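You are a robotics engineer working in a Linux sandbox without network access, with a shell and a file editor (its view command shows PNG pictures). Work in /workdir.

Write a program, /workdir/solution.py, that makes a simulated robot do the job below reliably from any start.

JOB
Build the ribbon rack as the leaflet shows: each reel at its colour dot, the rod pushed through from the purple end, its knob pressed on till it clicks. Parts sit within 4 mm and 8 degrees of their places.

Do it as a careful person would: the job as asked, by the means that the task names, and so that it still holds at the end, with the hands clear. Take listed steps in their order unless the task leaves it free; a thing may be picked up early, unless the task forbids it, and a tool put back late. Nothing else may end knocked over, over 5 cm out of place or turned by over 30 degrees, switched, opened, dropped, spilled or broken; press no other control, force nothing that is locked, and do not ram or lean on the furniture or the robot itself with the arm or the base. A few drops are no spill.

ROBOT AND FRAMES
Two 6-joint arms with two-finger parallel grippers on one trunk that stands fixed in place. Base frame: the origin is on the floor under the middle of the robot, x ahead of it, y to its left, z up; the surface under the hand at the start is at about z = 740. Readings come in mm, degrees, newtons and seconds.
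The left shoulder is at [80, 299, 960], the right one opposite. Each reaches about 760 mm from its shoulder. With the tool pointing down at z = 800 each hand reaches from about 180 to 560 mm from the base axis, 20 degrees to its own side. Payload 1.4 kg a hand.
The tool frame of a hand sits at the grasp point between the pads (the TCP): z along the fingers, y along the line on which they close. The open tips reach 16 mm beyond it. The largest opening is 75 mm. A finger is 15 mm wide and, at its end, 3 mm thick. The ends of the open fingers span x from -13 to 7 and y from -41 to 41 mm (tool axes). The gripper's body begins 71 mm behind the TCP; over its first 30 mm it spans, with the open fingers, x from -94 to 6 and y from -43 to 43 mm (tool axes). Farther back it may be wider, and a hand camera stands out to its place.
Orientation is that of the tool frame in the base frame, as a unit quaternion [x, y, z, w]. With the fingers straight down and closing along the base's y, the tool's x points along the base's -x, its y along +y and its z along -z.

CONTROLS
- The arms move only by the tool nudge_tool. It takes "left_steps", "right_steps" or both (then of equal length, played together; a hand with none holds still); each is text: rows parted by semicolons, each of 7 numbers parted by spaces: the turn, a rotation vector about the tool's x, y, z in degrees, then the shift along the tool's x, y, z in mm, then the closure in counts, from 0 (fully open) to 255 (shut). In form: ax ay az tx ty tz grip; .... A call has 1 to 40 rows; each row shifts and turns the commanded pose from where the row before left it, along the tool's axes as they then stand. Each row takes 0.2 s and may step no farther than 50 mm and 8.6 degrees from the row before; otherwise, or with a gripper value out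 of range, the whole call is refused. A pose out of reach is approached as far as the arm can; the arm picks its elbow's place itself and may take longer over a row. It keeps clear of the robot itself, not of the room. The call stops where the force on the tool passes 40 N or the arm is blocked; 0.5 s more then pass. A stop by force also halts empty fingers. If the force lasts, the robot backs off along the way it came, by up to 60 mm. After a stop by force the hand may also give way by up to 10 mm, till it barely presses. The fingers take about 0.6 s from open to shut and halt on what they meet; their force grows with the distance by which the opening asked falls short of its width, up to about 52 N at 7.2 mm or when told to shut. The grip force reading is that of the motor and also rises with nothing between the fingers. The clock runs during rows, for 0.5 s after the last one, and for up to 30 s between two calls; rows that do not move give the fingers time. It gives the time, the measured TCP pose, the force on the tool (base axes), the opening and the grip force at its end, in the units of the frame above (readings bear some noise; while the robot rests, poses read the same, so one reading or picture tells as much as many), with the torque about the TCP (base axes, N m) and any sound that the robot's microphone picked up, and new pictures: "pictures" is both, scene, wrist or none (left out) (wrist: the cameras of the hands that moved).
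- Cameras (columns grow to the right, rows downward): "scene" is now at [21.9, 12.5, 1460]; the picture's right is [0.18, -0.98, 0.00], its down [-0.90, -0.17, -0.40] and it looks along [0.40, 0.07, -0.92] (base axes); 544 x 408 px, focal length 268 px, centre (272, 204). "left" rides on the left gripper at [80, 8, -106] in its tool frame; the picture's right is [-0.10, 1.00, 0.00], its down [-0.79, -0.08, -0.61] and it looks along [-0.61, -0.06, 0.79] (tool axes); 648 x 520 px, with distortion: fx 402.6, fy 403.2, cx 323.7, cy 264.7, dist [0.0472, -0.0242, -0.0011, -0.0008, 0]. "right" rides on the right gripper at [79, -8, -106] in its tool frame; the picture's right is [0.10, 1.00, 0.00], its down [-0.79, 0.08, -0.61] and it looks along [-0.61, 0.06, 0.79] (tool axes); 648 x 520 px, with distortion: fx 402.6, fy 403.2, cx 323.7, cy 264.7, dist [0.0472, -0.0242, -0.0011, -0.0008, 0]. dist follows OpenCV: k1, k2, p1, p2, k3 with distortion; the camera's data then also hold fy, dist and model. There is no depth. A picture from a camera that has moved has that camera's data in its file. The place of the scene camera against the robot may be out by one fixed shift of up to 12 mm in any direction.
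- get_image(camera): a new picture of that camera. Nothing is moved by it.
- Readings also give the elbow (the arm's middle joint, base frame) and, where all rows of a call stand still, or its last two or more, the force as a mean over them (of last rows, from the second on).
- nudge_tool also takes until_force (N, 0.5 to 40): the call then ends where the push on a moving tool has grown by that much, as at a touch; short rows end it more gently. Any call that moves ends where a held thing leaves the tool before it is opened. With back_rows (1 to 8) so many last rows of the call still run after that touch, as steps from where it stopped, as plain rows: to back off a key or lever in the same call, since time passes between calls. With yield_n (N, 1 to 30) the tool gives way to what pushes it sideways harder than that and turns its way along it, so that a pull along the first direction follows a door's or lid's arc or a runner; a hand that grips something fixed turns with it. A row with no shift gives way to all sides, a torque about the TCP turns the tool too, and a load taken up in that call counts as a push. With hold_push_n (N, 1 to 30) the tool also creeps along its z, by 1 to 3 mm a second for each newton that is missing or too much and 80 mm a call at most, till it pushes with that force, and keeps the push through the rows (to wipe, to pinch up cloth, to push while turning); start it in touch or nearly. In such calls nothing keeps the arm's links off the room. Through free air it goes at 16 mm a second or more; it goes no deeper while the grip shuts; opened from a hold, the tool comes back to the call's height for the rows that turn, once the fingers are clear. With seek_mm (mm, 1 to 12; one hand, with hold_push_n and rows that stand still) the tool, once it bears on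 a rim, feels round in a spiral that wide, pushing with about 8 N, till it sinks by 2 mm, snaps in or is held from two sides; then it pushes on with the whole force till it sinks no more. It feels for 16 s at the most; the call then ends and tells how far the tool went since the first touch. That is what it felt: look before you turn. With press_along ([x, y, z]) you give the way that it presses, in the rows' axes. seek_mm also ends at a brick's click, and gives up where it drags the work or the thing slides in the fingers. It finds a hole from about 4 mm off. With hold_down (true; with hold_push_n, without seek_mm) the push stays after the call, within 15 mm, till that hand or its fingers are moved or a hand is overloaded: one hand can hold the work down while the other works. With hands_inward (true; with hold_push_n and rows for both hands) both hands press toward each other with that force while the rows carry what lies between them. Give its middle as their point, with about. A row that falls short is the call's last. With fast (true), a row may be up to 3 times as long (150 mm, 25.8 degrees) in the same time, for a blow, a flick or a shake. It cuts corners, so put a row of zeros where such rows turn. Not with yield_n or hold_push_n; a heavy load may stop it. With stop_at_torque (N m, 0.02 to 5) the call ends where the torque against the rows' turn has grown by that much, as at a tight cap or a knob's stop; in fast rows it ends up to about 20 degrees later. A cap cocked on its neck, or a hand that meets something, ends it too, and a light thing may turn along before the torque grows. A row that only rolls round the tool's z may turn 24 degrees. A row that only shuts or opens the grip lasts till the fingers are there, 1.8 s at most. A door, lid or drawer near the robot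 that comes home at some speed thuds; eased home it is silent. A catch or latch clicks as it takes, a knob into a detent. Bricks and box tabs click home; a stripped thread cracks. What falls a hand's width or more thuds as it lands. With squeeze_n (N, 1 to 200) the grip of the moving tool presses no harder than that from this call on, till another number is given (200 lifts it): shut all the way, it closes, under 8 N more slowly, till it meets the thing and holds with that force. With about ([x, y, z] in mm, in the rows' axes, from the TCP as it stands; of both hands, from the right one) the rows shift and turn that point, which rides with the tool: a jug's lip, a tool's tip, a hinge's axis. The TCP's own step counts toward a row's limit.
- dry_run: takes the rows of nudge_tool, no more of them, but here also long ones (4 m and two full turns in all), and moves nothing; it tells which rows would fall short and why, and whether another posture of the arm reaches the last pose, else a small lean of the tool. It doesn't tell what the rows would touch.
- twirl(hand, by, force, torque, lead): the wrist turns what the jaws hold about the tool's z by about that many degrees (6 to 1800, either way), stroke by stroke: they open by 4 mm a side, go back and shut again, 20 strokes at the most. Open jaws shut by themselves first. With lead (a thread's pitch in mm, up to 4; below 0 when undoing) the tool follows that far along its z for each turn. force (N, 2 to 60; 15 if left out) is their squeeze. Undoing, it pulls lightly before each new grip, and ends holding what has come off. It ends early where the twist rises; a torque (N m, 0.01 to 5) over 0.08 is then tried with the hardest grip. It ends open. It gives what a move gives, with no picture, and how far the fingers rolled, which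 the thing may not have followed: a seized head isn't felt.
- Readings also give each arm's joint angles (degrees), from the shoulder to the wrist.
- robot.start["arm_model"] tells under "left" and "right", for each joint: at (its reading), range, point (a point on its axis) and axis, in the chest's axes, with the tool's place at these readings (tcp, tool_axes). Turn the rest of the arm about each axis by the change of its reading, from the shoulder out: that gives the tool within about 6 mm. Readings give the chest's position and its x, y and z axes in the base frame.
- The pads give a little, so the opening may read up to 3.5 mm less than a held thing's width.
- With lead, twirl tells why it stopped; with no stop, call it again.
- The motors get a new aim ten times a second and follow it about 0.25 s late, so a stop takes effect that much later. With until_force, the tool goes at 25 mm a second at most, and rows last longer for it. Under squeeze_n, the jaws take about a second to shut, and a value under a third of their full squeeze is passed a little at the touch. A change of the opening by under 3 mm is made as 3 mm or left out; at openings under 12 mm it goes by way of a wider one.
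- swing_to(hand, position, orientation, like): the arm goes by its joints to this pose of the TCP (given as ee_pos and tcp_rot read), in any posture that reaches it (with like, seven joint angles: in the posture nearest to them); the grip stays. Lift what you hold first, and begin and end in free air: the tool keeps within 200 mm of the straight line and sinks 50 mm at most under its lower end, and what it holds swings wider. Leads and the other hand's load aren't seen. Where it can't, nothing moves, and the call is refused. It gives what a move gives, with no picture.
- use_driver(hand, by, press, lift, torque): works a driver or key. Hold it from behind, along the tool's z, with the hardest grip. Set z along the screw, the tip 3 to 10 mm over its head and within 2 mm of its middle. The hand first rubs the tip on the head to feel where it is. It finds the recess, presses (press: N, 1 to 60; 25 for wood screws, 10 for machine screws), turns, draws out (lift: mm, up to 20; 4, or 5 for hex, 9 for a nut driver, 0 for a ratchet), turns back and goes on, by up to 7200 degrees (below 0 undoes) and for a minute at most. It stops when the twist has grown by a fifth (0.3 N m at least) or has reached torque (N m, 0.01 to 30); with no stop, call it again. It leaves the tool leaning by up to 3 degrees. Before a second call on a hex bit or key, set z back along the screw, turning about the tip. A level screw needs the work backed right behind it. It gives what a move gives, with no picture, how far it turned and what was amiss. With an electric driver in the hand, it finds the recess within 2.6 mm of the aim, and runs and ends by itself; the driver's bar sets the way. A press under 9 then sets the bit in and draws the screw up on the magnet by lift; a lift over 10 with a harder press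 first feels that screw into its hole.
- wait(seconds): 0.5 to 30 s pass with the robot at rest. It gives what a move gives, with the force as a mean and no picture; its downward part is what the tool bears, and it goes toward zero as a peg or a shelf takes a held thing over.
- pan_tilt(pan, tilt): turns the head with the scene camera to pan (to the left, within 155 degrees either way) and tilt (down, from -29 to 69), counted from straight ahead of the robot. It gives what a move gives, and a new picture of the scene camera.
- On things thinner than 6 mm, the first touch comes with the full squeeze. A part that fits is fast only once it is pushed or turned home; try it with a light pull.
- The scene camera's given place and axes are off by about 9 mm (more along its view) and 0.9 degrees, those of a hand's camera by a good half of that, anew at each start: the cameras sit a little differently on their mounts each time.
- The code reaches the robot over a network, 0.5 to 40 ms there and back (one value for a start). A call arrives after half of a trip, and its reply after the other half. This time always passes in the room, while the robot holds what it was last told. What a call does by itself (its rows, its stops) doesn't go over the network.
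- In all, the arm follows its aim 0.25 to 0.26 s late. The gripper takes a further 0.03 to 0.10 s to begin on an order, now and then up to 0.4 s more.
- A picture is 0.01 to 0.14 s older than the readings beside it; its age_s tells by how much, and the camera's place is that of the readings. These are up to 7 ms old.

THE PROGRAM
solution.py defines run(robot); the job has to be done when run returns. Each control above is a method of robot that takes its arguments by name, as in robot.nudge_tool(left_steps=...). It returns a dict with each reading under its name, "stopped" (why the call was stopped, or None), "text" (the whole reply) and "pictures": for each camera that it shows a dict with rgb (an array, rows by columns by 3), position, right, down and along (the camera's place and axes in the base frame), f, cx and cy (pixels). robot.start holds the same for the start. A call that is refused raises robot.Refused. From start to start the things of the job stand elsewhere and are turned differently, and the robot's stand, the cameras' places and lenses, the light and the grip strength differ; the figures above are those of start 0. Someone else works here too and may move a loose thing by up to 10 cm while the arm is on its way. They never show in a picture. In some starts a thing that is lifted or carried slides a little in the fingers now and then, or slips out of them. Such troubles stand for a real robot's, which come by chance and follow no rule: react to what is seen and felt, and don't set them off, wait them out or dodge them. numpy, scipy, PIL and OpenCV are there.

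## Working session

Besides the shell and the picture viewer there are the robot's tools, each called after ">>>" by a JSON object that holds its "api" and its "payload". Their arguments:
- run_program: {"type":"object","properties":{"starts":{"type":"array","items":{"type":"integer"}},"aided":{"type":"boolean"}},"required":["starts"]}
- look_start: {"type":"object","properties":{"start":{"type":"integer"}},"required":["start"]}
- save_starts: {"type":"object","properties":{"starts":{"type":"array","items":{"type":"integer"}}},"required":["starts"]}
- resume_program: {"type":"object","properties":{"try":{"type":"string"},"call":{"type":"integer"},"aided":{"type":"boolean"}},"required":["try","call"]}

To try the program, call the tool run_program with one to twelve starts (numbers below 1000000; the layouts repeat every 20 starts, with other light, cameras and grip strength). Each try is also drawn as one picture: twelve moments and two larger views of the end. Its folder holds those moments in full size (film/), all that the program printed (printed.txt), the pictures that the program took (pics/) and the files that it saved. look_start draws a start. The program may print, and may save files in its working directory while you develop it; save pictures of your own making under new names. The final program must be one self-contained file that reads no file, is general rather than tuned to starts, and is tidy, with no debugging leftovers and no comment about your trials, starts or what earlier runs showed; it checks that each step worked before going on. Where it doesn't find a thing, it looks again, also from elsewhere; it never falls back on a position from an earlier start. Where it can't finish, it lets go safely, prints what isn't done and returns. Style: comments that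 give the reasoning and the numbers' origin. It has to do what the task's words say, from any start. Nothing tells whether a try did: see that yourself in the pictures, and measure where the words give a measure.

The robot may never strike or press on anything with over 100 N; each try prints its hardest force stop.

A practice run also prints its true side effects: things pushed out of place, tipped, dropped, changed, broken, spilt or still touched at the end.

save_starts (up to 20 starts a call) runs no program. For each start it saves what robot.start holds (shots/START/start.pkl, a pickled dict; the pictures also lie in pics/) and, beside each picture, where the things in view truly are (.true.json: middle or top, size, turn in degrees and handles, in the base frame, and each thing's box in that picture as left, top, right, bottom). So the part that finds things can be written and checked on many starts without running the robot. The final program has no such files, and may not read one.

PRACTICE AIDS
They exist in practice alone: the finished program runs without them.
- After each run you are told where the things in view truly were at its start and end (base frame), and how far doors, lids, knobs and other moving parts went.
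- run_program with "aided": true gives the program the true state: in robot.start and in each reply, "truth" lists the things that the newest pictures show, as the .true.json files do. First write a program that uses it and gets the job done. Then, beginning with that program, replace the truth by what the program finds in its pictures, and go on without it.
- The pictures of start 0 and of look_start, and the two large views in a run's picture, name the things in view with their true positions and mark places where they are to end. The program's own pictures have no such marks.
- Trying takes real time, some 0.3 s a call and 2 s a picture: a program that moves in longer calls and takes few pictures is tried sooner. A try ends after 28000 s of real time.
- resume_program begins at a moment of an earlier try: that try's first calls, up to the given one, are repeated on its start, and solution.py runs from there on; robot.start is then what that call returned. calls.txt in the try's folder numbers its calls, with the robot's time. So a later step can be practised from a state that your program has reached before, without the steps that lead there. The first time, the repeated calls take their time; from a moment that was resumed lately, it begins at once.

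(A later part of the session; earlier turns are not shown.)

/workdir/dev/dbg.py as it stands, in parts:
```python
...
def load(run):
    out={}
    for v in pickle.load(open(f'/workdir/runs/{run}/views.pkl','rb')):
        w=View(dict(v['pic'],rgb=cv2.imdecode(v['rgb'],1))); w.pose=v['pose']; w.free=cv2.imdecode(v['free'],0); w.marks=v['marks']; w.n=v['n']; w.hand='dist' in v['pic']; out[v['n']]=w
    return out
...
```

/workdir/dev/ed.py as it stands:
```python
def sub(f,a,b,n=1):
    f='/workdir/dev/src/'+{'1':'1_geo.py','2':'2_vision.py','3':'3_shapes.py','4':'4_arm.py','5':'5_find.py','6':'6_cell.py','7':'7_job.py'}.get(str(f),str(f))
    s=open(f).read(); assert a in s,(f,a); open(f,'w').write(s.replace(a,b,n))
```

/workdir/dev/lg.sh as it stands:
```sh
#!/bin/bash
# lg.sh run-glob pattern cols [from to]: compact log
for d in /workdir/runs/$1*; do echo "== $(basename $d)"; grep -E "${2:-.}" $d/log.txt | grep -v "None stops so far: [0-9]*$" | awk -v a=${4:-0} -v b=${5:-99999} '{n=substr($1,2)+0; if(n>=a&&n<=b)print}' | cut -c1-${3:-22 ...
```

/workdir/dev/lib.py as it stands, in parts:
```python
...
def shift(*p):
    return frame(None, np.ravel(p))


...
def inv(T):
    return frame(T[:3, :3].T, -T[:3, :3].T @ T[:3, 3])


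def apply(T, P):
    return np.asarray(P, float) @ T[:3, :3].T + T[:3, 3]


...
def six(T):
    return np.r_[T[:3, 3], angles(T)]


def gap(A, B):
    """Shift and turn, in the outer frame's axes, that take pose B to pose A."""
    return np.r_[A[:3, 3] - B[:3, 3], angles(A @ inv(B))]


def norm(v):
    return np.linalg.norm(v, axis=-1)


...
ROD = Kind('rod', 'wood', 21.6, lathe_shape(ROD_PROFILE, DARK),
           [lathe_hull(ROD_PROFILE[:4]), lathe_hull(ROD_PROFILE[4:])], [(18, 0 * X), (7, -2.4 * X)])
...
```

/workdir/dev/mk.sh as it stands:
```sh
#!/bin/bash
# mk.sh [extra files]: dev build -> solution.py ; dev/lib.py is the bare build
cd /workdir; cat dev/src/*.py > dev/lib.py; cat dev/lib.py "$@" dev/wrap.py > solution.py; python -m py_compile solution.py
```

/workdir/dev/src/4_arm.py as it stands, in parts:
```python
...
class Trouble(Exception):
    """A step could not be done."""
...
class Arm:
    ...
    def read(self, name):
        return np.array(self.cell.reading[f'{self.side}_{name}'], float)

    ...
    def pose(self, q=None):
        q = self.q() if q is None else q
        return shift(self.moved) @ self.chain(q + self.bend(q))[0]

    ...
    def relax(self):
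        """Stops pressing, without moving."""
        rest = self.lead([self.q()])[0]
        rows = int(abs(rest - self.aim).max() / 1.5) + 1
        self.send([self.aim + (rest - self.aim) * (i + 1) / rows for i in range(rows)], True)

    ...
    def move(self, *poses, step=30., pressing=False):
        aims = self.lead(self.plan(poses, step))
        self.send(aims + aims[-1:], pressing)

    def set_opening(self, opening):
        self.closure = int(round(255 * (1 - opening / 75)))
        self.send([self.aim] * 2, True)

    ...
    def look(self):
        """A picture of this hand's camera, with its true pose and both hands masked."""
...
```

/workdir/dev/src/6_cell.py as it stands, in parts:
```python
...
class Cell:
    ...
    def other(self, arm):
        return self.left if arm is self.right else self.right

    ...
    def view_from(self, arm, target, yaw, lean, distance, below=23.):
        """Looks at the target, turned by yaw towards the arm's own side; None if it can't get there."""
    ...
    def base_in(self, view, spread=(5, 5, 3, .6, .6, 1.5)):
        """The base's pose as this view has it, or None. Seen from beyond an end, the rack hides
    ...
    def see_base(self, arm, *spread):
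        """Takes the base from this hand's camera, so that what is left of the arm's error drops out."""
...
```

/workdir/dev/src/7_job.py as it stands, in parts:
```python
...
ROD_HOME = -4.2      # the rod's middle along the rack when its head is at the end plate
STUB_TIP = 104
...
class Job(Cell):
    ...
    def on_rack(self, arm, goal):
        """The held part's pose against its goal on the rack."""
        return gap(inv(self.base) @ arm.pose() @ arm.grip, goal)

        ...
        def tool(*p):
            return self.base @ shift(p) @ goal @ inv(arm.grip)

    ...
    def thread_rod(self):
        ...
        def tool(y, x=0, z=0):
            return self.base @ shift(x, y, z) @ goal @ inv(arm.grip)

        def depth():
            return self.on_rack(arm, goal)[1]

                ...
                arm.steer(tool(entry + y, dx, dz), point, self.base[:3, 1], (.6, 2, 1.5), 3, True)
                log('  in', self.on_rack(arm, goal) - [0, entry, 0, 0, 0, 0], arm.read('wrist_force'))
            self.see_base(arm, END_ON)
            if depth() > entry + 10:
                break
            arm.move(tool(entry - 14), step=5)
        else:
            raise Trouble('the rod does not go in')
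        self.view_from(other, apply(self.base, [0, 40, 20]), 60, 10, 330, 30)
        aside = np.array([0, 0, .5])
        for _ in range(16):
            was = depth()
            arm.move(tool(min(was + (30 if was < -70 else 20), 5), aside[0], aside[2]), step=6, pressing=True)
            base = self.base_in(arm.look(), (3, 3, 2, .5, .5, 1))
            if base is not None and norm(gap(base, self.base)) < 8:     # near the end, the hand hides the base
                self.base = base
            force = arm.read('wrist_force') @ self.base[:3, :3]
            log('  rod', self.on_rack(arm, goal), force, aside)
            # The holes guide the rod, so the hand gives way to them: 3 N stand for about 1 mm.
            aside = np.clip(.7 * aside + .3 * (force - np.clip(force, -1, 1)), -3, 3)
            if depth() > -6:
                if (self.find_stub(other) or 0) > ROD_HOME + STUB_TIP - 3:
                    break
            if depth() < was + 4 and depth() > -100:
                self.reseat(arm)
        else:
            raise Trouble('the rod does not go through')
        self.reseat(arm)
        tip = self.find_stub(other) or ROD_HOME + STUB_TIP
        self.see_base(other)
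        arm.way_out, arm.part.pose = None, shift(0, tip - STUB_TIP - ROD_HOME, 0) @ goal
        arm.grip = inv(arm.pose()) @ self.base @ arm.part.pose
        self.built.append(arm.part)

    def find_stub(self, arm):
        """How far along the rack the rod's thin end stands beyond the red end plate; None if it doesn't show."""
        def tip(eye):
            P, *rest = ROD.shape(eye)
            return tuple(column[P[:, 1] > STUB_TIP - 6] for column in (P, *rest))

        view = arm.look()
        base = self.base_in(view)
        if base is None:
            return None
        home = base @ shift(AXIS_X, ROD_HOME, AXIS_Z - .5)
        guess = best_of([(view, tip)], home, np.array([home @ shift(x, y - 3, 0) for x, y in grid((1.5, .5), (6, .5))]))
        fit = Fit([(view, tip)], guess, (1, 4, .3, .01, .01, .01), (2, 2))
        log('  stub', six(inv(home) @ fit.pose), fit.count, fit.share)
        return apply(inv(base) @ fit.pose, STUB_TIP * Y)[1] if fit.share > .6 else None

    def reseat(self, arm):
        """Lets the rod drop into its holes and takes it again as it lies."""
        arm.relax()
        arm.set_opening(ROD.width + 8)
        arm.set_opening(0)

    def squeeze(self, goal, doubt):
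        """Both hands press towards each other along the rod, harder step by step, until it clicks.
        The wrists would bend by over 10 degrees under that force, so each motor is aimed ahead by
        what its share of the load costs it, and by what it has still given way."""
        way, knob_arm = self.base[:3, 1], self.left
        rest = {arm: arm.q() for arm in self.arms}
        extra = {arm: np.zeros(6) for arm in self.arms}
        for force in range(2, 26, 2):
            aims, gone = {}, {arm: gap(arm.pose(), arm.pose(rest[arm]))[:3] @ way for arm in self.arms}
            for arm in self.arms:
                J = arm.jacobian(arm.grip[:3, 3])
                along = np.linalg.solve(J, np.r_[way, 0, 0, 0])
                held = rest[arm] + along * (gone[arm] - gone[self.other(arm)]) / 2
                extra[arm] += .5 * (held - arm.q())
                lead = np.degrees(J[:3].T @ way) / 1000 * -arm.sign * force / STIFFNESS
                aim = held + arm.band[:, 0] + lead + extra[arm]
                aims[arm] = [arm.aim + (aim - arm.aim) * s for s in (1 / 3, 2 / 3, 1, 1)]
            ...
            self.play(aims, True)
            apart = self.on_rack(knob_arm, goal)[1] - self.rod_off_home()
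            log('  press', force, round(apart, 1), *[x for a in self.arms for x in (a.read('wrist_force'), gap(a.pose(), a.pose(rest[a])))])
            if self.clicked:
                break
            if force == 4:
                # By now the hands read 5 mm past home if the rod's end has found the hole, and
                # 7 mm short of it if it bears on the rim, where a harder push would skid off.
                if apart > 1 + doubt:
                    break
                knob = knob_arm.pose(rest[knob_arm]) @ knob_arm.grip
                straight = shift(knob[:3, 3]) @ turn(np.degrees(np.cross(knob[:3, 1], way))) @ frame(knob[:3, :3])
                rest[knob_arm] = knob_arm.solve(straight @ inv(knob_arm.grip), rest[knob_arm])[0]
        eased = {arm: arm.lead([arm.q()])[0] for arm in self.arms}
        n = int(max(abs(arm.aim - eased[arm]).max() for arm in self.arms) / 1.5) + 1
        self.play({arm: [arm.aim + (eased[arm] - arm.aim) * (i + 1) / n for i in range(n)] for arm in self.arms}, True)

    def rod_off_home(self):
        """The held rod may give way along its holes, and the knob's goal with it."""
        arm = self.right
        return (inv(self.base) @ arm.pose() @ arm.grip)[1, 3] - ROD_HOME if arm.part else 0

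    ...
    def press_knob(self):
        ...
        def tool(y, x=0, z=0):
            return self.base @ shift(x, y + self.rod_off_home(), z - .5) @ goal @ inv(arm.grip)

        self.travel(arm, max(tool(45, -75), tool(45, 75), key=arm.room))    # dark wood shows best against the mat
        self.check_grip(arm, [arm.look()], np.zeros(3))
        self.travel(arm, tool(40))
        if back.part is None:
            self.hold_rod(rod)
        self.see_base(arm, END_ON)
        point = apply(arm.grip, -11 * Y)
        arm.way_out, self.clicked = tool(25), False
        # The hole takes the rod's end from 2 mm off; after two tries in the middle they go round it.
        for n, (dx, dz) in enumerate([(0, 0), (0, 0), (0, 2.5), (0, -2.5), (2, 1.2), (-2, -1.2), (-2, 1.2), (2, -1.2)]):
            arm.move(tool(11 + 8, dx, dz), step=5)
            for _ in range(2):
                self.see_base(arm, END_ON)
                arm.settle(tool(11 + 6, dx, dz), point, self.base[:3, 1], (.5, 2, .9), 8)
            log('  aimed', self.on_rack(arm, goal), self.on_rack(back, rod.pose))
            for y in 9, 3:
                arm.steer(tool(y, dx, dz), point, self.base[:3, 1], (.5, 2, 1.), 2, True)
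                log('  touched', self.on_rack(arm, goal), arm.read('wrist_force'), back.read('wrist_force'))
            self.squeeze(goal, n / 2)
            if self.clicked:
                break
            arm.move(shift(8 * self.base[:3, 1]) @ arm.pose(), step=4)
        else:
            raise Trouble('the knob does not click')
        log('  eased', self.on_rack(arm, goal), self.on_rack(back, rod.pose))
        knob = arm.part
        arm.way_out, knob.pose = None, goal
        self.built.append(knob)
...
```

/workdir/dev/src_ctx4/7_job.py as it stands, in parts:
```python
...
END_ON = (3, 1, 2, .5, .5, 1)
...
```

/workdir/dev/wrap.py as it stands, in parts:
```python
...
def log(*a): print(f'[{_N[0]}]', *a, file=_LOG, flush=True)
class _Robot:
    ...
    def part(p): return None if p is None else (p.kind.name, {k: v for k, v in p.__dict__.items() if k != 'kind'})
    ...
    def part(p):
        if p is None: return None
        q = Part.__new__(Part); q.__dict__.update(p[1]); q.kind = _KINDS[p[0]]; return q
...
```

```bash
cd /workdir; dev/lg.sh 024 "press 4 |stub|KNOB|grip knob" 150 | grep -v dry_run | head -90
```

```text
== 024_start60
[611] stub [1.31 -0.55 -0.01 -0. 0. 0.] 15 0.8333333333333334
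[615] stub [1.42 1.35 -0. -0. 0. 0.] 4 0.2222222222222222
[616] KNOB
[636] grip knob [0.08 -0.02 -0.21 -0.18 -0. -0.] 23 1.0 23
[650] press 4 9.2 [-0.9 3. 0.8] [-0.1 -0.59 0.13 -0.1 0.01 -0.06] [0.6 -4.7 -0.3] [0.43 1.09 0.53 0.19 -0.11 0.08]
[663] press 4 8.9 [-0.4 4.8 0.4] [-0.25 -0.65 0.01 0.07 0.03 -0.01] [0. -3.4 -0.7] [0.52 0.66 0.53 0.16 -0.1 0.02]
[678] press 4 8.9 [-0.3 5.7 -0.3] [-0.02 -0.5 0.18 -0.15 0. 0.01] [0. -3.8 -0.1] [0.35 0.87 0.34 0.2 -0.08 0.09]
[703] press 4 9.0 [-0.3 4.1 0.8] [-0.13 -0.63 0.34 -0.22 0.03 -0.15] [0.6 -3.3 -1.1] [0.59 0.76 0.32 0.14 -0.11 0.03]
[713] press 4 -0.7 [-0.3 3. -0.3] [0.05 -3.85 1. -0.86 -0.03 -0.19] [-0.7 -5.9 0.] [0.95 1.97 0.32 0.33 -0.27 0.16]
== 024_start62
[848] stub [-0.1 0.76 -0. -0. -0. 0.] 5 0.2777777777777778
[851] stub [-1.48 0.18 0. 0. 0. -0.] 3 0.16666666666666666
[857] stub [0.26 -1.46 0.01 0. -0. -0.] 15 0.8333333333333334
[861] stub [0.04 -0.12 -0. -0. -0. -0.] 15 0.8333333333333334
[862] KNOB
[901] grip knob [0.16 0.09 -1.68 0.13 0. -0.] 28 0.97 28
[923] press 4 -4.1 [-0.2 3.8 -0.9] [-1.11 -6.78 1.86 -1.41 0.34 -0.09] [-1.9 -3. 0.2] [-1.31 5.01 1.78 0.52 0.05 0.46]
== 024_start63
[780] stub [0.06 1.33 0. 0. -0. -0.] 8 0.4444444444444444
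[783] stub [0.41 1.07 -0. -0. 0. 0.] 8 0.4444444444444444
[789] stub [0.88 -0.94 0.02 0. 0. -0.] 12 0.75
[793] stub [1.51 1.47 0. 0. 0. -0.] 6 0.3333333333333333
[794] KNOB
[825] grip knob [-0.08 0.01 0.92 -0.32 0. 0.] 23 1.0 23
[847] press 4 6.1 [0.1 4. 0.6] [0.19 -1.11 0.55 -0.2 -0.02 -0.02] [-0.8 -3.2 -0.4] [-0.61 1.49 0.49 0.24 0.02 0.16]
[859] press 4 5.8 [-0.4 3.5 1.8] [-0.21 -1.2 0.7 -0.3 -0.04 -0.18] [-0.4 -5.3 -0.3] [-0.02 0.81 0.32 0.23 0.02 0.01]
[884] press 4 -0.7 [0.6 3.5 0.2] [-0.75 -6.66 1.17 -1.25 0.04 -0.42] [0.7 -3.6 -0.2] [0.28 2.2 1.15 0.4 -0.06 0.2]
== 024_start66
[737] stub [1.32 -1.08 0.01 0. 0. -0.] 13 0.7222222222222222
[741] stub [1.37 1.17 -0. -0. 0. 0.] 5 0.2777777777777778
[742] KNOB
[763] grip knob [0.1 -0.06 -0.55 0.14 -0. 0.] 26 1.0 26
[791] press 4 8.1 [0.1 3.7 1.7] [-0.06 -0.04 0.73 -0.2 0.09 0.06] [-0.8 -4.6 -0.1] [-0.14 0.61 0.61 0.16 0.04 0.1]
[804] press 4 7.7 [0.5 3.3 1.1] [-0.39 -0.66 0.52 -0.26 0.11 -0.01] [0.2 -2.7 0.1] [0.63 0.41 0.96 0.17 0.08 -0.02]
[818] press 4 -0.7 [-0.3 3.1 0.4] [-0.4 -4.57 1.21 -0.99 0.07 -0.32] [-0.8 -4.6 0.6] [-0.68 2.56 0.96 0.49 0.14 0.22]
== 024_start69
[722] stub [1.14 -0.54 0.01 0. -0. -0.] 15 0.8333333333333334
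[726] stub [0.06 -0.77 0. 0. -0. -0.] 17 0.9444444444444444
[727] KNOB
[747] grip knob [0.02 -0.06 -0.22 0.21 0. -0.01] 24 0.96 24
[761] press 4 9.7 [0.2 4.2 -0.2] [-0.27 -1.03 0.28 -0.21 0.09 -0.04] [-0.4 -4.5 -0.5] [1.04 0.56 0.49 0.17 -0.29 0.37]
[772] press 4 8.0 [-0.6 4.6 0.7] [-0.09 -0.85 0.52 -0.11 -0.05 -0.1] [-0.4 -2.5 -0.4] [0.16 0.8 0.65 0.23 0.03 0.14]
[783] press 4 0.3 [0.5 3.5 -0.7] [-0.75 -3.47 0.91 -0.82 0.25 -0.09] [0.6 -3.4 -1.] [0.26 1.99 0.97 0.32 -0.1 0.31]
== 024_start71
[771] stub [1.26 -0.65 -0.01 -0. -0. 0.] 15 0.8333333333333334
[775] stub [1.55 1.86 0. 0. -0. -0.] 5 0.2777777777777778
[776] KNOB
[818] grip knob [0.11 -0.15 -0.29 0.29 0. 0.] 27 1.0 27
[848] press 4 4.6 [-0.2 3.8 1.4] [0.26 -2. 0.91 -0.42 -0.1 -0.14] [-1.4 -3.9 -0.1] [-0.42 2.63 0.98 0.25 -0.1 0.25]
[858] press 4 -2.0 [0.8 2.8 0.7] [-0.63 -6.41 1.57 -1.13 -0.04 -0.47] [-1.4 -4.9 -0.3] [-0.68 2.76 0.86 0.22 0.03 0.25]
== 024_start72
[762] stub [1.81 -1. 0.01 0. -0. -0.] 14 0.7777777777777778
[766] stub [1.48 0.94 -0. -0. -0. 0.] 4 0.2222222222222222
[767] KNOB
[787] grip knob [-0.03 -0.06 -0.36 0.32 0. -0.] 26 1.0 26
[799] press 4 -3.6 [0.2 3.6 -0.6] [-0.99 -6.73 1.59 -1.27 0.13 -0.34] [-0.4 -4.4 0.5] [-0.98 3.8 1.83 0.4 -0.01 0.37]
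== 024_start77
[788] stub [1.25 -1.65 0.01 0. -0. -0.] 9 0.5
[791] stub [1.5 0. -0. 0. -0. 0.] 7 0.3888888888888889
[797] stub [1.18 0.18 -0.02 -0. 0. 0.] 16 0.8888888888888888
[801] stub [1.29 -1.63 -0.01 -0. 0. 0.] 15 0.8333333333333334
[802] KNOB
[831] grip knob [0.06 -0.22 1.08 0.03 0. 0.] 23 1.0 23
[854] press 4 12.2 [-0.1 3.6 -0.1] [0.16 0.48 0.28 -0.08 0.15 0.46] [-1.3 -3.3 0.2] [0.14 1.08 1.01 0.27 -0.06 0.01]
[876] press 4 12.5 [0.7 4. -0.4] [-0.01 0.57 0.21 -0.08 0.04 0.14] [-0.5 -3.8 0.] [0.33 0.56 0.53 0.14 -0.07 0.05]
[891] press 4 2.6 [-0.2 3.5 -0.1] [0.08 -2.12 0.55 -0.45 0.05 0.06] [-0.8 -4. -0.1] [0.87 1.41 0.74 0.4 -0.16 0.04]
[901] press 4 12.4 [0.3 3.5 0.1] [0.13 0.43 0.09 -0.09 -0.04 0.06] [-0.6 -3.7 0.6] [0.55 0.56 0.39 0.18 -0.04 -0.08]
[911] press 4 2.5 [-1.1 4.1 1.] [-0.4 -1.18 0.33 -0.23 0.15 -0.03] [-0.9 -5. -0.1] [0.54 0.55 0.42 0.21 -0.09 0.1]
```

```bash
cd /workdir; dev/lg.sh 024_start6[0369] "press 4 |touched|T held (rod )?knob|aimed|T new rod" 110 740 2000| grep -v dry_run | awk '/touched/{t=$0; next} /T held/{h=$0; next} /aimed/{a=$0;next} /press 4/{print h; print a; print t; print $1,$2,$3,$4; next} {print}' | head -80
```

```text
== 024_start60
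== 024_start63

[843] aimed [-0.41 18.33 -0.26 1.17 -0.2 -0.23] [0.48 0.84 0.41 0.33 -0.23 0.03]
[845] touched [-0.43 9.32 -0.19 1.61 -0.21 0.55] [0.4 1.2 1.7] [-1.1 -1.9 1.2]
[847] press 4 6.1

[855] aimed [-0.07 18.49 -0.95 0.22 -0.18 -0.31] [-1.53 1.84 0.74 0.32 -0.22 0.35]
[857] touched [-0.93 9.52 -0.89 0.54 0.12 0.56] [0.4 2.6 2.5] [0.1 -0.9 1.]
[859] press 4 5.8

[880] aimed [0.16 18.47 2.84 1.72 0.53 0.25] [-1.47 2.08 0.71 0.28 -0.21 0.43]
[882] touched [1.34 10.52 2.46 2.27 -0.25 -0.1] [-1. 1.3 -0.3] [0. -1.5 0.2]
[884] press 4 -0.7
== 024_start66

[787] aimed [-0.02 21.47 -0.51 -0.61 -0.22 -0.28] [0.58 1.89 1.25 0.38 0.07 0.09]
[789] touched [-0.15 10.08 -0.74 -0.16 0.46 0.59] [-0.3 3.8 4.8] [-0.2 -2.4 2.1]
[791] press 4 8.1

[800] aimed [-0.1 19.46 -0.28 0.26 0.35 0.34] [-0.57 2.11 0.88 0.36 0.2 0.28]
[802] touched [0.2 10.29 -0.18 1.2 0.37 0.55] [-0.6 4.7 2.8] [-0.3 -2.2 1.]
[804] press 4 7.7

[814] aimed [0.18 17.02 2.58 0.52 -0.35 -0.39] [0.16 0.5 0.93 0.15 0.36 0.21]
[816] touched [0.13 7.24 1.63 1.45 -0.2 -0.03] [0. 0.9 0.2] [-0.5 -0.1 -0.1]
[818] press 4 -0.7
== 024_start69

[757] aimed [0.17 17.33 -0.3 0.01 -0.01 0.31] [2.13 0.92 1.01 0.14 0.86 -0.46]
[759] touched [-1.82 10.06 -2.02 2.17 0.51 0.48] [-0.3 2.2 1.2] [0.1 -1.2 1.2]
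[761] press 4 9.7

[768] aimed [-0. 17.19 -0.54 -0.17 -0.7 0.19] [2.26 -1.09 0.8 -0.11 0.46 0.16]
[770] touched [-0.86 6.93 -0.37 1.22 -0.16 0.8] [-0.1 3.7 5.1] [-0.8 -2. 0.9]
[772] press 4 8.0

[779] aimed [-0.38 13.65 2.32 0.52 -0.01 -0.72] [1.86 -2.03 1.23 -0.09 0.64 -0.07]
[781] touched [-0.48 2.93 1.65 1.55 0.2 -0.21] [0.5 -0.1 -0.5] [-0.4 -0.3 -0.5]
[783] press 4 0.3
```

```bash
cd /workdir; ls runs/024_start60 | head -20; dev/lg.sh 024 "T (new|held) .*(rod|knob)|true base" 110 | grep -v dry_run | awk '/==/{if(last)print last; print; n=0; last=""; next} /true base/{print; next} /T held.*knob/{last=$0; next} /T new/{print}' | head -70
```

```text
calls.txt
film
film.png
joints.pkl
log.txt
pics
printed.txt
solution.py
states.pkl
views.pkl
== 024_start60
[49] true base [309. 35. 761.]
[733] T new rack rod [313. 31. 793.] 0.0 90
[733] T new end knob [313. 136. 793.] 180.0 90
[709] T held end knob [-0.38 -0.96 -0.22] 180.0 90
== 024_start62
[49] true base [509. 85. 761.]
[878] T new rack rod [512. 82. 793.] 0.0 90
[941] T new end knob [513. 188. 793.] 0.0 90
[918] T held end knob [1.05 -2. 0.66] 0.0 90
== 024_start63
[49] true base [459. 35. 761.]
[904] T new rack rod [464. 36. 793.] 0.0 90
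[904] T new end knob [463. 140. 793.] 0.0 90
[872] T held end knob [-0.48 -1.57 -0.85] -8.0 88
== 024_start66
[49] true base [309. 85. 761.]
[836] T new rack rod [313. 81. 793.] 0.0 90
[836] T new end knob [312. 185. 793.] 178.0 90
[810] T held end knob [-0.48 -2.72 -0.37] -8.0 90
== 024_start69
[49] true base [309. 85. 761.]
[801] T new rack rod [313. 87. 793.] 1.0 90
[801] T new end knob [311. 191. 793.] -180.0 90
[779] T held end knob [-0.24 -2.51 0.35] -88.0 90
== 024_start71
[49] true base [509. 35. 761.]
[792] T new rack rod [513. 32. 793.] 0.0 90
[878] T new end knob [513. 135. 793.] 1.0 90
[854] T held end knob [0.34 -2.62 0.45] 3.0 91
== 024_start72
[49] true base [509. 85. 761.]
[817] T new rack rod [513. 80. 793.] 0.0 90
[817] T new end knob [512. 184. 793.] 0.0 90
[795] T held end knob [0.06 -1.18 -0.88] -1.0 90
== 024_start77
[49] true base [359. 85. 761.]
[812] T new rack rod [365. 106. 793.] -2.0 90
[929] T new end knob [370. 208. 793.] 178.0 90
```

```bash
cd /workdir; cat dev/dbg.py | head -60; dev/py <<'P'
import glob,re,pickle
for d in sorted(glob.glob('runs/024_*')):
    L=open(d+'/log.txt').read().split('\n')
    S=pickle.load(open(d+'/states.pkl','rb'))
    k=[int(re.match(r'\[(\d+)',l)[1]) for l in L if 'KNOB' in l][0]
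    b0=pickle.loads(S[55])['rest']['base']
    print(d)
    for l in L:
        if 'press 4 ' in l:
            n=int(re.match(r'\[(\d+)',l)[1])-2
            st=pickle.loads(S[n]); b=st['rest']['base']
            print('  ',n,l.split()[3],six(inv(b0)@b))
P
```

```text
import pickle,sys
sys.path.insert(0,'/workdir/dev')
from lib import *
from bundle import mont
np.set_printoptions(suppress=True,precision=2,linewidth=200)
def load(run):
    out={}
    for v in pickle.load(open(f'/workdir/runs/{run}/views.pkl','rb')):
        w=View(dict(v['pic'],rgb=cv2.imdecode(v['rgb'],1))); w.pose=v['pose']; w.free=cv2.imdecode(v['free'],0); w.marks=v['marks']; w.n=v['n']; w.hand='dist' in v['pic']; out[v['n']]=w
    return out
def draw(v,items,sc=3,half=(60,90),centre=None,gamma=.8,label=None):
    """items: (T,shape) or (T,points); crop around the first item"""
    im=cv2.resize((255*(v.rgb/255.)**gamma).astype(np.uint8),None,fx=sc,fy=sc,interpolation=cv2.INTER_CUBIC if sc>1 else cv2.INTER_AREA)
    for T,sh in items:
        if callable(sh):
            P,e,n,w=find_edges(v,T,sh,2); uv=v.project(T,P); good=(abs(np.sum((uv-e)*n,1))<1)&(w>.15)
        else: uv=v.project(T,sh); good=np.ones(len(uv),bool)
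        if centre is None and len(uv): centre=(uv.min(0)+uv.max(0))/2
        for p,g in zip(uv,good): cv2.circle(im,tuple(np.round(((p+.5)*sc-.5)*16).astype(int)),18,(0,255,0) if g else (255,0,255),-1,cv2.LINE_AA,4)
    if half: im=cv2.getRectSubPix(im,(int(2*half[0]*sc),int(2*half[1]*sc)),tuple(float(round(c*sc)) for c in centre))
    im=np.ascontiguousarray(im[::-1,::-1,::-1]); cv2.putText(im,str(label or v.n),(3,18),0,.6,(0,255,255),2); return im
def show(ims,cols): mont(ims,cols,'/workdir/pics/a.png')
import lib as _lib, re, glob
LOG=[]
_lib.log=lambda *a: LOG.append(a)
KN={k.name:k for k in [END_PLATE,DIVIDER,ROD,KNOB,*REELS.values()]}
_S={}
def state(run,n):
    if run not in _S: _S[run]=pickle.load(open(f'/workdir/runs/{run}/states.pkl','rb'))
    st=pickle.loads(_S[run][n])
    def part(p):
        if p is None: return None
        q=Part.__new__(Part); q.__dict__.update(p[1]); q.kind=KN[p[0]]; return q
    class R: start=st['reading']
    j=Job(R); j.__dict__.update(st['rest']); j.built=[part(p) for p in st['built']]; j.loose=[part(p) for p in st['loose']]
    for a,d in zip(j.arms,st['arms']): a.__dict__.update(d); a.part=part(d['part'])
    return j
def calls(run,pat): return [(int(re.match(r'\[(\d+)',l)[1]),l) for l in open(f'/workdir/runs/{run}/log.txt') if re.search(pat,l) and l[0]=='[']
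runs/024_start60
   648 9.2 [-0.59  0.43  0.02  0.14 -0.32  0.03]
   661 8.9 [-0.61 -0.    0.11 -0.05 -0.39  0.01]
   676 8.9 [-0.8  -0.26  0.11 -0.26 -0.57 -0.09]
   701 9.0 [-1.09 -0.79  0.27 -0.32 -0.58 -0.22]
   711 -0.7 [-0.65 -0.6   0.63 -0.41 -0.65 -0.05]
runs/024_start62
   921 -4.1 [-1.41  2.46 -0.21 -0.54  0.37 -0.38]
runs/024_start63
   845 6.1 [-0.01  2.39  1.11 -0.28  0.33  0.49]
   857 5.8 [ 0.39  2.56  0.95 -0.27  0.35  0.48]
   882 -0.7 [ 0.03  2.47  0.67 -0.35  0.22  0.55]
runs/024_start66
   789 8.1 [-0.86  0.54 -0.15 -0.16  0.23  0.21]
   802 7.7 [-0.97  0.51 -0.09 -0.3   0.18  0.23]
   816 -0.7 [-0.69  0.68 -0.18 -0.28  0.12  0.21]
runs/024_start69
   759 9.7 [-1.23  8.32 -1.17  0.17 -0.66  1.29]
   770 8.0 [-1.31  8.24 -1.09  0.16 -0.22  0.97]
   781 0.3 [-0.92  8.04 -1.3   0.07 -0.16  1.25]
runs/024_start71
   846 4.6 [-1.55  1.11 -1.65  0.1  -0.69  0.33]
   856 -2.0 [-1.68  1.16 -1.57 -0.   -0.72  0.27]
runs/024_start72
   797 -3.6 [-0.67  0.6  -0.8   0.73 -0.47  0.2 ]
runs/024_start77
   852 12.2 [ 1.38 26.6  -0.58  0.09 -0.12 -2.28]
   874 12.5 [ 1.45 26.89 -0.24  0.08 -0.66 -2.07]
   889 2.6 [ 1.5  26.67 -0.37  0.22 -0.72 -2.23]
   899 12.4 [ 1.18 26.7  -0.66  0.37 -0.4  -2.29]
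   909 2.5 [ 1.65 27.27 -0.39  0.48 -0.12 -2.41]
```

```bash
cd /workdir; dev/lg.sh 024_start77 "\] +(rod|in|aimed|stub) " 130 700 802| grep -v dry_run | head -40;  dev/lg.sh 024_start69 "\] +(rod|in|aimed|stub) " 130 600 727| grep -v dry_run | head -40
```

```text
== 024_start77
[751] aimed [-1.43 -11.09 0.29 -1.42 1.36 0.29]
[752] in [0.39 2.52 2.66 -1.52 0.72 0.77] [0. -0.6 0.8]
[753] in [0.24 15.71 3.38 -1.26 0.75 0.74] [0. 0.3 -0.3]
[759] rod [-0.99 -142.81 -1.95 0.08 0.57 -0.03] [-0.69 0.11 1.5] [0. 0. 0.5]
[761] rod [-0.66 -112.45 -1.14 0.12 0.54 0.26] [0.4 -0.1 0.5] [0. 0. 0.5]
[763] rod [-0.34 -82. -1.74 -0.02 0.5 0.14] [-1.01 -0.99 1.51] [0. 0. 0.35]
[765] rod [0.02 -70.23 -7.2 -2.13 1.08 -1.11] [-1.87 -5.58 3.2] [-0. 0. 0.4]
[767] rod [-0.24 -54.48 -6.69 -1.83 1.2 -0.27] [-0.93 -4.29 0.8] [-0.26 -1.37 0.94]
[769] rod [-0.47 -53.93 -7.78 -2.42 1.3 -0.66] [-0.3 -4.81 2.59] [-0.18 -1.95 0.66]
[774] rod [0. -42.11 -5.06 -1.52 1.06 -0.18] [-0.39 -1.5 1.2] [-0.13 -2.51 0.94]
[776] rod [0.65 -28.96 -4.75 -1.49 0.7 -0.36] [-0.57 -2. 2.41] [-0.09 -1.91 0.72]
[778] rod [0.67 -21.7 -5.29 -2.03 0.85 -0.44] [-1.47 -4.21 0.82] [-0.06 -1.63 0.92]
[780] rod [0.4 -20.91 -5.64 -2.22 1.42 -0.55] [-2.11 -5.12 2.63] [-0.18 -2.11 0.65]
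[785] rod [-0.08 -7.89 -4.21 -1.81 0.57 -0.28] [0.34 -1.79 0.01] [-0.46 -2.71 0.94]
[787] rod [0.51 -1.7 -4.26 -1.63 0.54 -0.26] [-1.17 -1.52 1.02] [-0.32 -2.14 0.66]
[788] stub [1.25 -1.65 0.01 0. -0. -0.] 9 0.5
[790] rod [0.84 -0.41 -3.54 -1.23 0.49 -0.59] [3. -0.24 -0.11] [-0.28 -1.65 0.47]
[791] stub [1.5 0. -0. 0. -0. 0.] 7 0.3888888888888889
[796] rod [0.63 1.46 -2.17 -0.82 0.35 -0.36] [1.69 0.13 -0.81] [0.41 -1.16 0.33]
[797] stub [1.18 0.18 -0.02 -0. 0. 0.] 16 0.8888888888888888
[801] stub [1.29 -1.63 -0.01 -0. 0. 0.] 15 0.8333333333333334
== 024_start69
[691] aimed [-0.03 -10.48 -0.57 -0.06 0.22 0.73]
[692] in [1.18 0.29 -0.72 -0.22 0.55 0.6] [-1. -3.2 1.2]
[693] in [1.44 10.04 -3.14 -1.2 0.76 0.21] [0.7 -3.3 0.5]
[699] aimed [0.54 -9.88 -0.32 -0.13 -0.3 -0.1]
[700] in [-0.61 2.17 0.86 0.13 0.19 -0.15] [0.2 0.2 -0.6]
[701] in [0.76 15.15 0.22 -0.22 -0.18 -0.03] [0.5 -0.7 -0.2]
[707] rod [-0.2 -145.26 -0.41 -0.58 -0.04 0.31] [-1.11 0.39 -0.39] [0. 0. 0.5]
[709] rod [1.65 -117.71 -0.38 -0.24 -0.18 -0.1] [-1.2 -0.22 0.5] [-0.03 0. 0.35]
[711] rod [0.11 -89.5 -1.07 -0.03 0.37 0.21] [-0.89 -1.01 -0.11] [-0.08 0. 0.24]
[713] rod [0.59 -61.51 -1.03 0.04 0.28 0.45] [0.01 -0.9 -0.51] [-0.06 -0. 0.17]
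[715] rod [-0.22 -44.43 0.08 -0.11 0.23 0.54] [-0.99 -0.71 -0.1] [-0.04 -0. 0.12]
[717] rod [-0.12 -26.52 0.06 -0.18 0.06 0.58] [-0.69 -0.81 0.1] [-0.03 -0. 0.08]
[719] rod [0.08 -8.25 0.18 -0.22 0.49 0.29] [-1.28 -1.52 0.8] [-0.02 -0. 0.06]
[721] rod [0.79 -0.27 0.35 -0.7 0.55 -0.08] [-0.87 -3.71 2.8] [-0.1 -0.16 0.04]
[722] stub [1.14 -0.54 0.01 0. -0. -0.] 15 0.8333333333333334
[726] stub [0.06 -0.77 0. 0. -0. -0.] 17 0.9444444444444444
```

```bash
cd /workdir; cp -r dev/src dev/src_ctx6; python - <<'E'
import sys; sys.path.insert(0,'dev')
from ed import sub
s=open('dev/src/7_job.py').read()
a=s.index("        self.view_from(other, apply(self.base, [0, 40, 20]), 60, 10, 330, 30)")
b=s.index("        self.reseat(arm)\n        tip = self.find_stub")
new='''        self.view_from(other, apply(self.base, [0, 40, 20]), 60, 10, 330, 30)
        stood, aside, catches = self.base_in(other.look()), np.array([0, 0, 1.]), 0
        for _ in range(40):
            was = depth()
            arm.move(tool(min(was + 15, 5), aside[0], aside[2]), step=5, pressing=True)
            force = arm.read('wrist_force') @ self.base[:3, :3]
            # About 4 N push the whole rack along. The camera that stands still sees that best.
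            view = other.look()
            stands = self.base_in(view)
            if stood is not None and stands is not None:
                self.base = stands @ inv(stood) @ self.base
            stood = stands
            base = self.base_in(arm.look(), END_ON)
            if base is not None and norm(gap(base, self.base)) < 4:     # near the end, the hand hides the base
                self.base = base
            log('  rod', self.on_rack(arm, goal), force, aside)
            # The holes guide the rod, so the hand gives way to them: 2 N stand for about 1 mm.
            aside = np.clip(.8 * aside + .2 * Z + .5 * (force - np.clip(force, -.7, .7)), -3, 3)
            if depth() > -6 and (self.find_stub(view) or 0) > ROD_HOME + STUB_TIP - 3:
                break
            if force[1] < -2.5 or depth() < was + 4:
                # A push bends the leaning wrist down, which jams the rod: draw back, and come again.
                arm.move(tool(depth() - 6, aside[0], aside[2]), step=3)
                catches += 1
                if catches % 2 == 0 and depth() > -60:      # from here on, the rod lies level by itself
                    self.reseat(arm, shift(0, depth(), 0) @ goal)
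        else:
            raise Trouble('the rod does not go through')
        self.reseat(arm, goal)
        tip = self.find_stub(other.look()) or ROD_HOME + STUB_TIP
        self.see_base(other)
'''
c=s.index("        arm.way_out, arm.part.pose = None, shift(0, tip")
s=s[:a]+new+s[c:]
open('dev/src/7_job.py','w').write(s)
sub(7,'''    def find_stub(self, arm):''','''    def find_stub(self, view):''')
sub(7,'''        view = arm.look()
        base = self.base_in(view)
        if base is None:
            return None
        home =''','''        base = self.base_in(view)
        if base is None:
            return None
        home =''')
sub(7,'''    def reseat(self, arm):
        """Lets the rod drop into its holes and takes it again as it lies."""
        arm.relax()
        arm.set_opening(ROD.width + 8)
        arm.set_opening(0)
''','''    def reseat(self, arm, lies):
        """Lets the rod drop into its holes and takes it again as it lies."""
        arm.relax()
        arm.set_opening(ROD.width + 8)
        arm.set_opening(0)
        arm.grip = inv(arm.pose()) @ self.base @ lies
''')
sub(7,'''    def squeeze(self, goal, doubt):''','''    def squeeze(self, goal, limit):''')
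sub(7,'''                if apart > 1 + doubt:
                    break
''','''                found = apart
                if apart > limit:
                    break
''')
sub(7,'''        for force in range(2, 26, 2):
            aims, gone''','''        found = 0
        for force in range(2, 26, 2):
            aims, gone''')
sub(7,''' for i in range(n)] for arm in self.arms}, True)
''',''' for i in range(n)] for arm in self.arms}, True)
        return found
''')
sub(7,"shift(x, y + self.rod_off_home(), z - .5)","shift(x, y + self.rod_off_home(), z)")
sub(7,'''        # The hole takes the rod's end from 2 mm off; after two tries in the middle they go round it.
        for n, (dx, dz) in enumerate([(0, 0), (0, 0), (0, 2.5), (0, -2.5), (2, 1.2), (-2, -1.2), (-2, 1.2), (2, -1.2)]):
''','''        # The hole has 0.9 mm to spare. A touch bends the leaning wrist down, so the aim is 1 mm high,
        # and further tries go round that.
        farthest = 0
        for n, (dx, dz) in enumerate([(0, 1), (0, 2.2), (1.4, 1), (0, -.4), (-1.4, 1), (1.4, 2.4), (-1.4, 2.4),
                                      (1.4, -.8), (-1.4, -.8), (0, -2)]):
''')
sub(7,"            self.squeeze(goal, n / 2)\n","            farthest = max(farthest, self.squeeze(goal, max(1.5 + n / 4, farthest - 5.5)))\n")
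E
dev/mk.sh; grep -n "stood" dev/src/7_job.py | head
```

```text
356:        stood, aside, catches = self.base_in(other.look()), np.array([0, 0, 1.]), 0
364:            if stood is not None and stands is not None:
365:                self.base = stands @ inv(stood) @ self.base
366:            stood = stands
```

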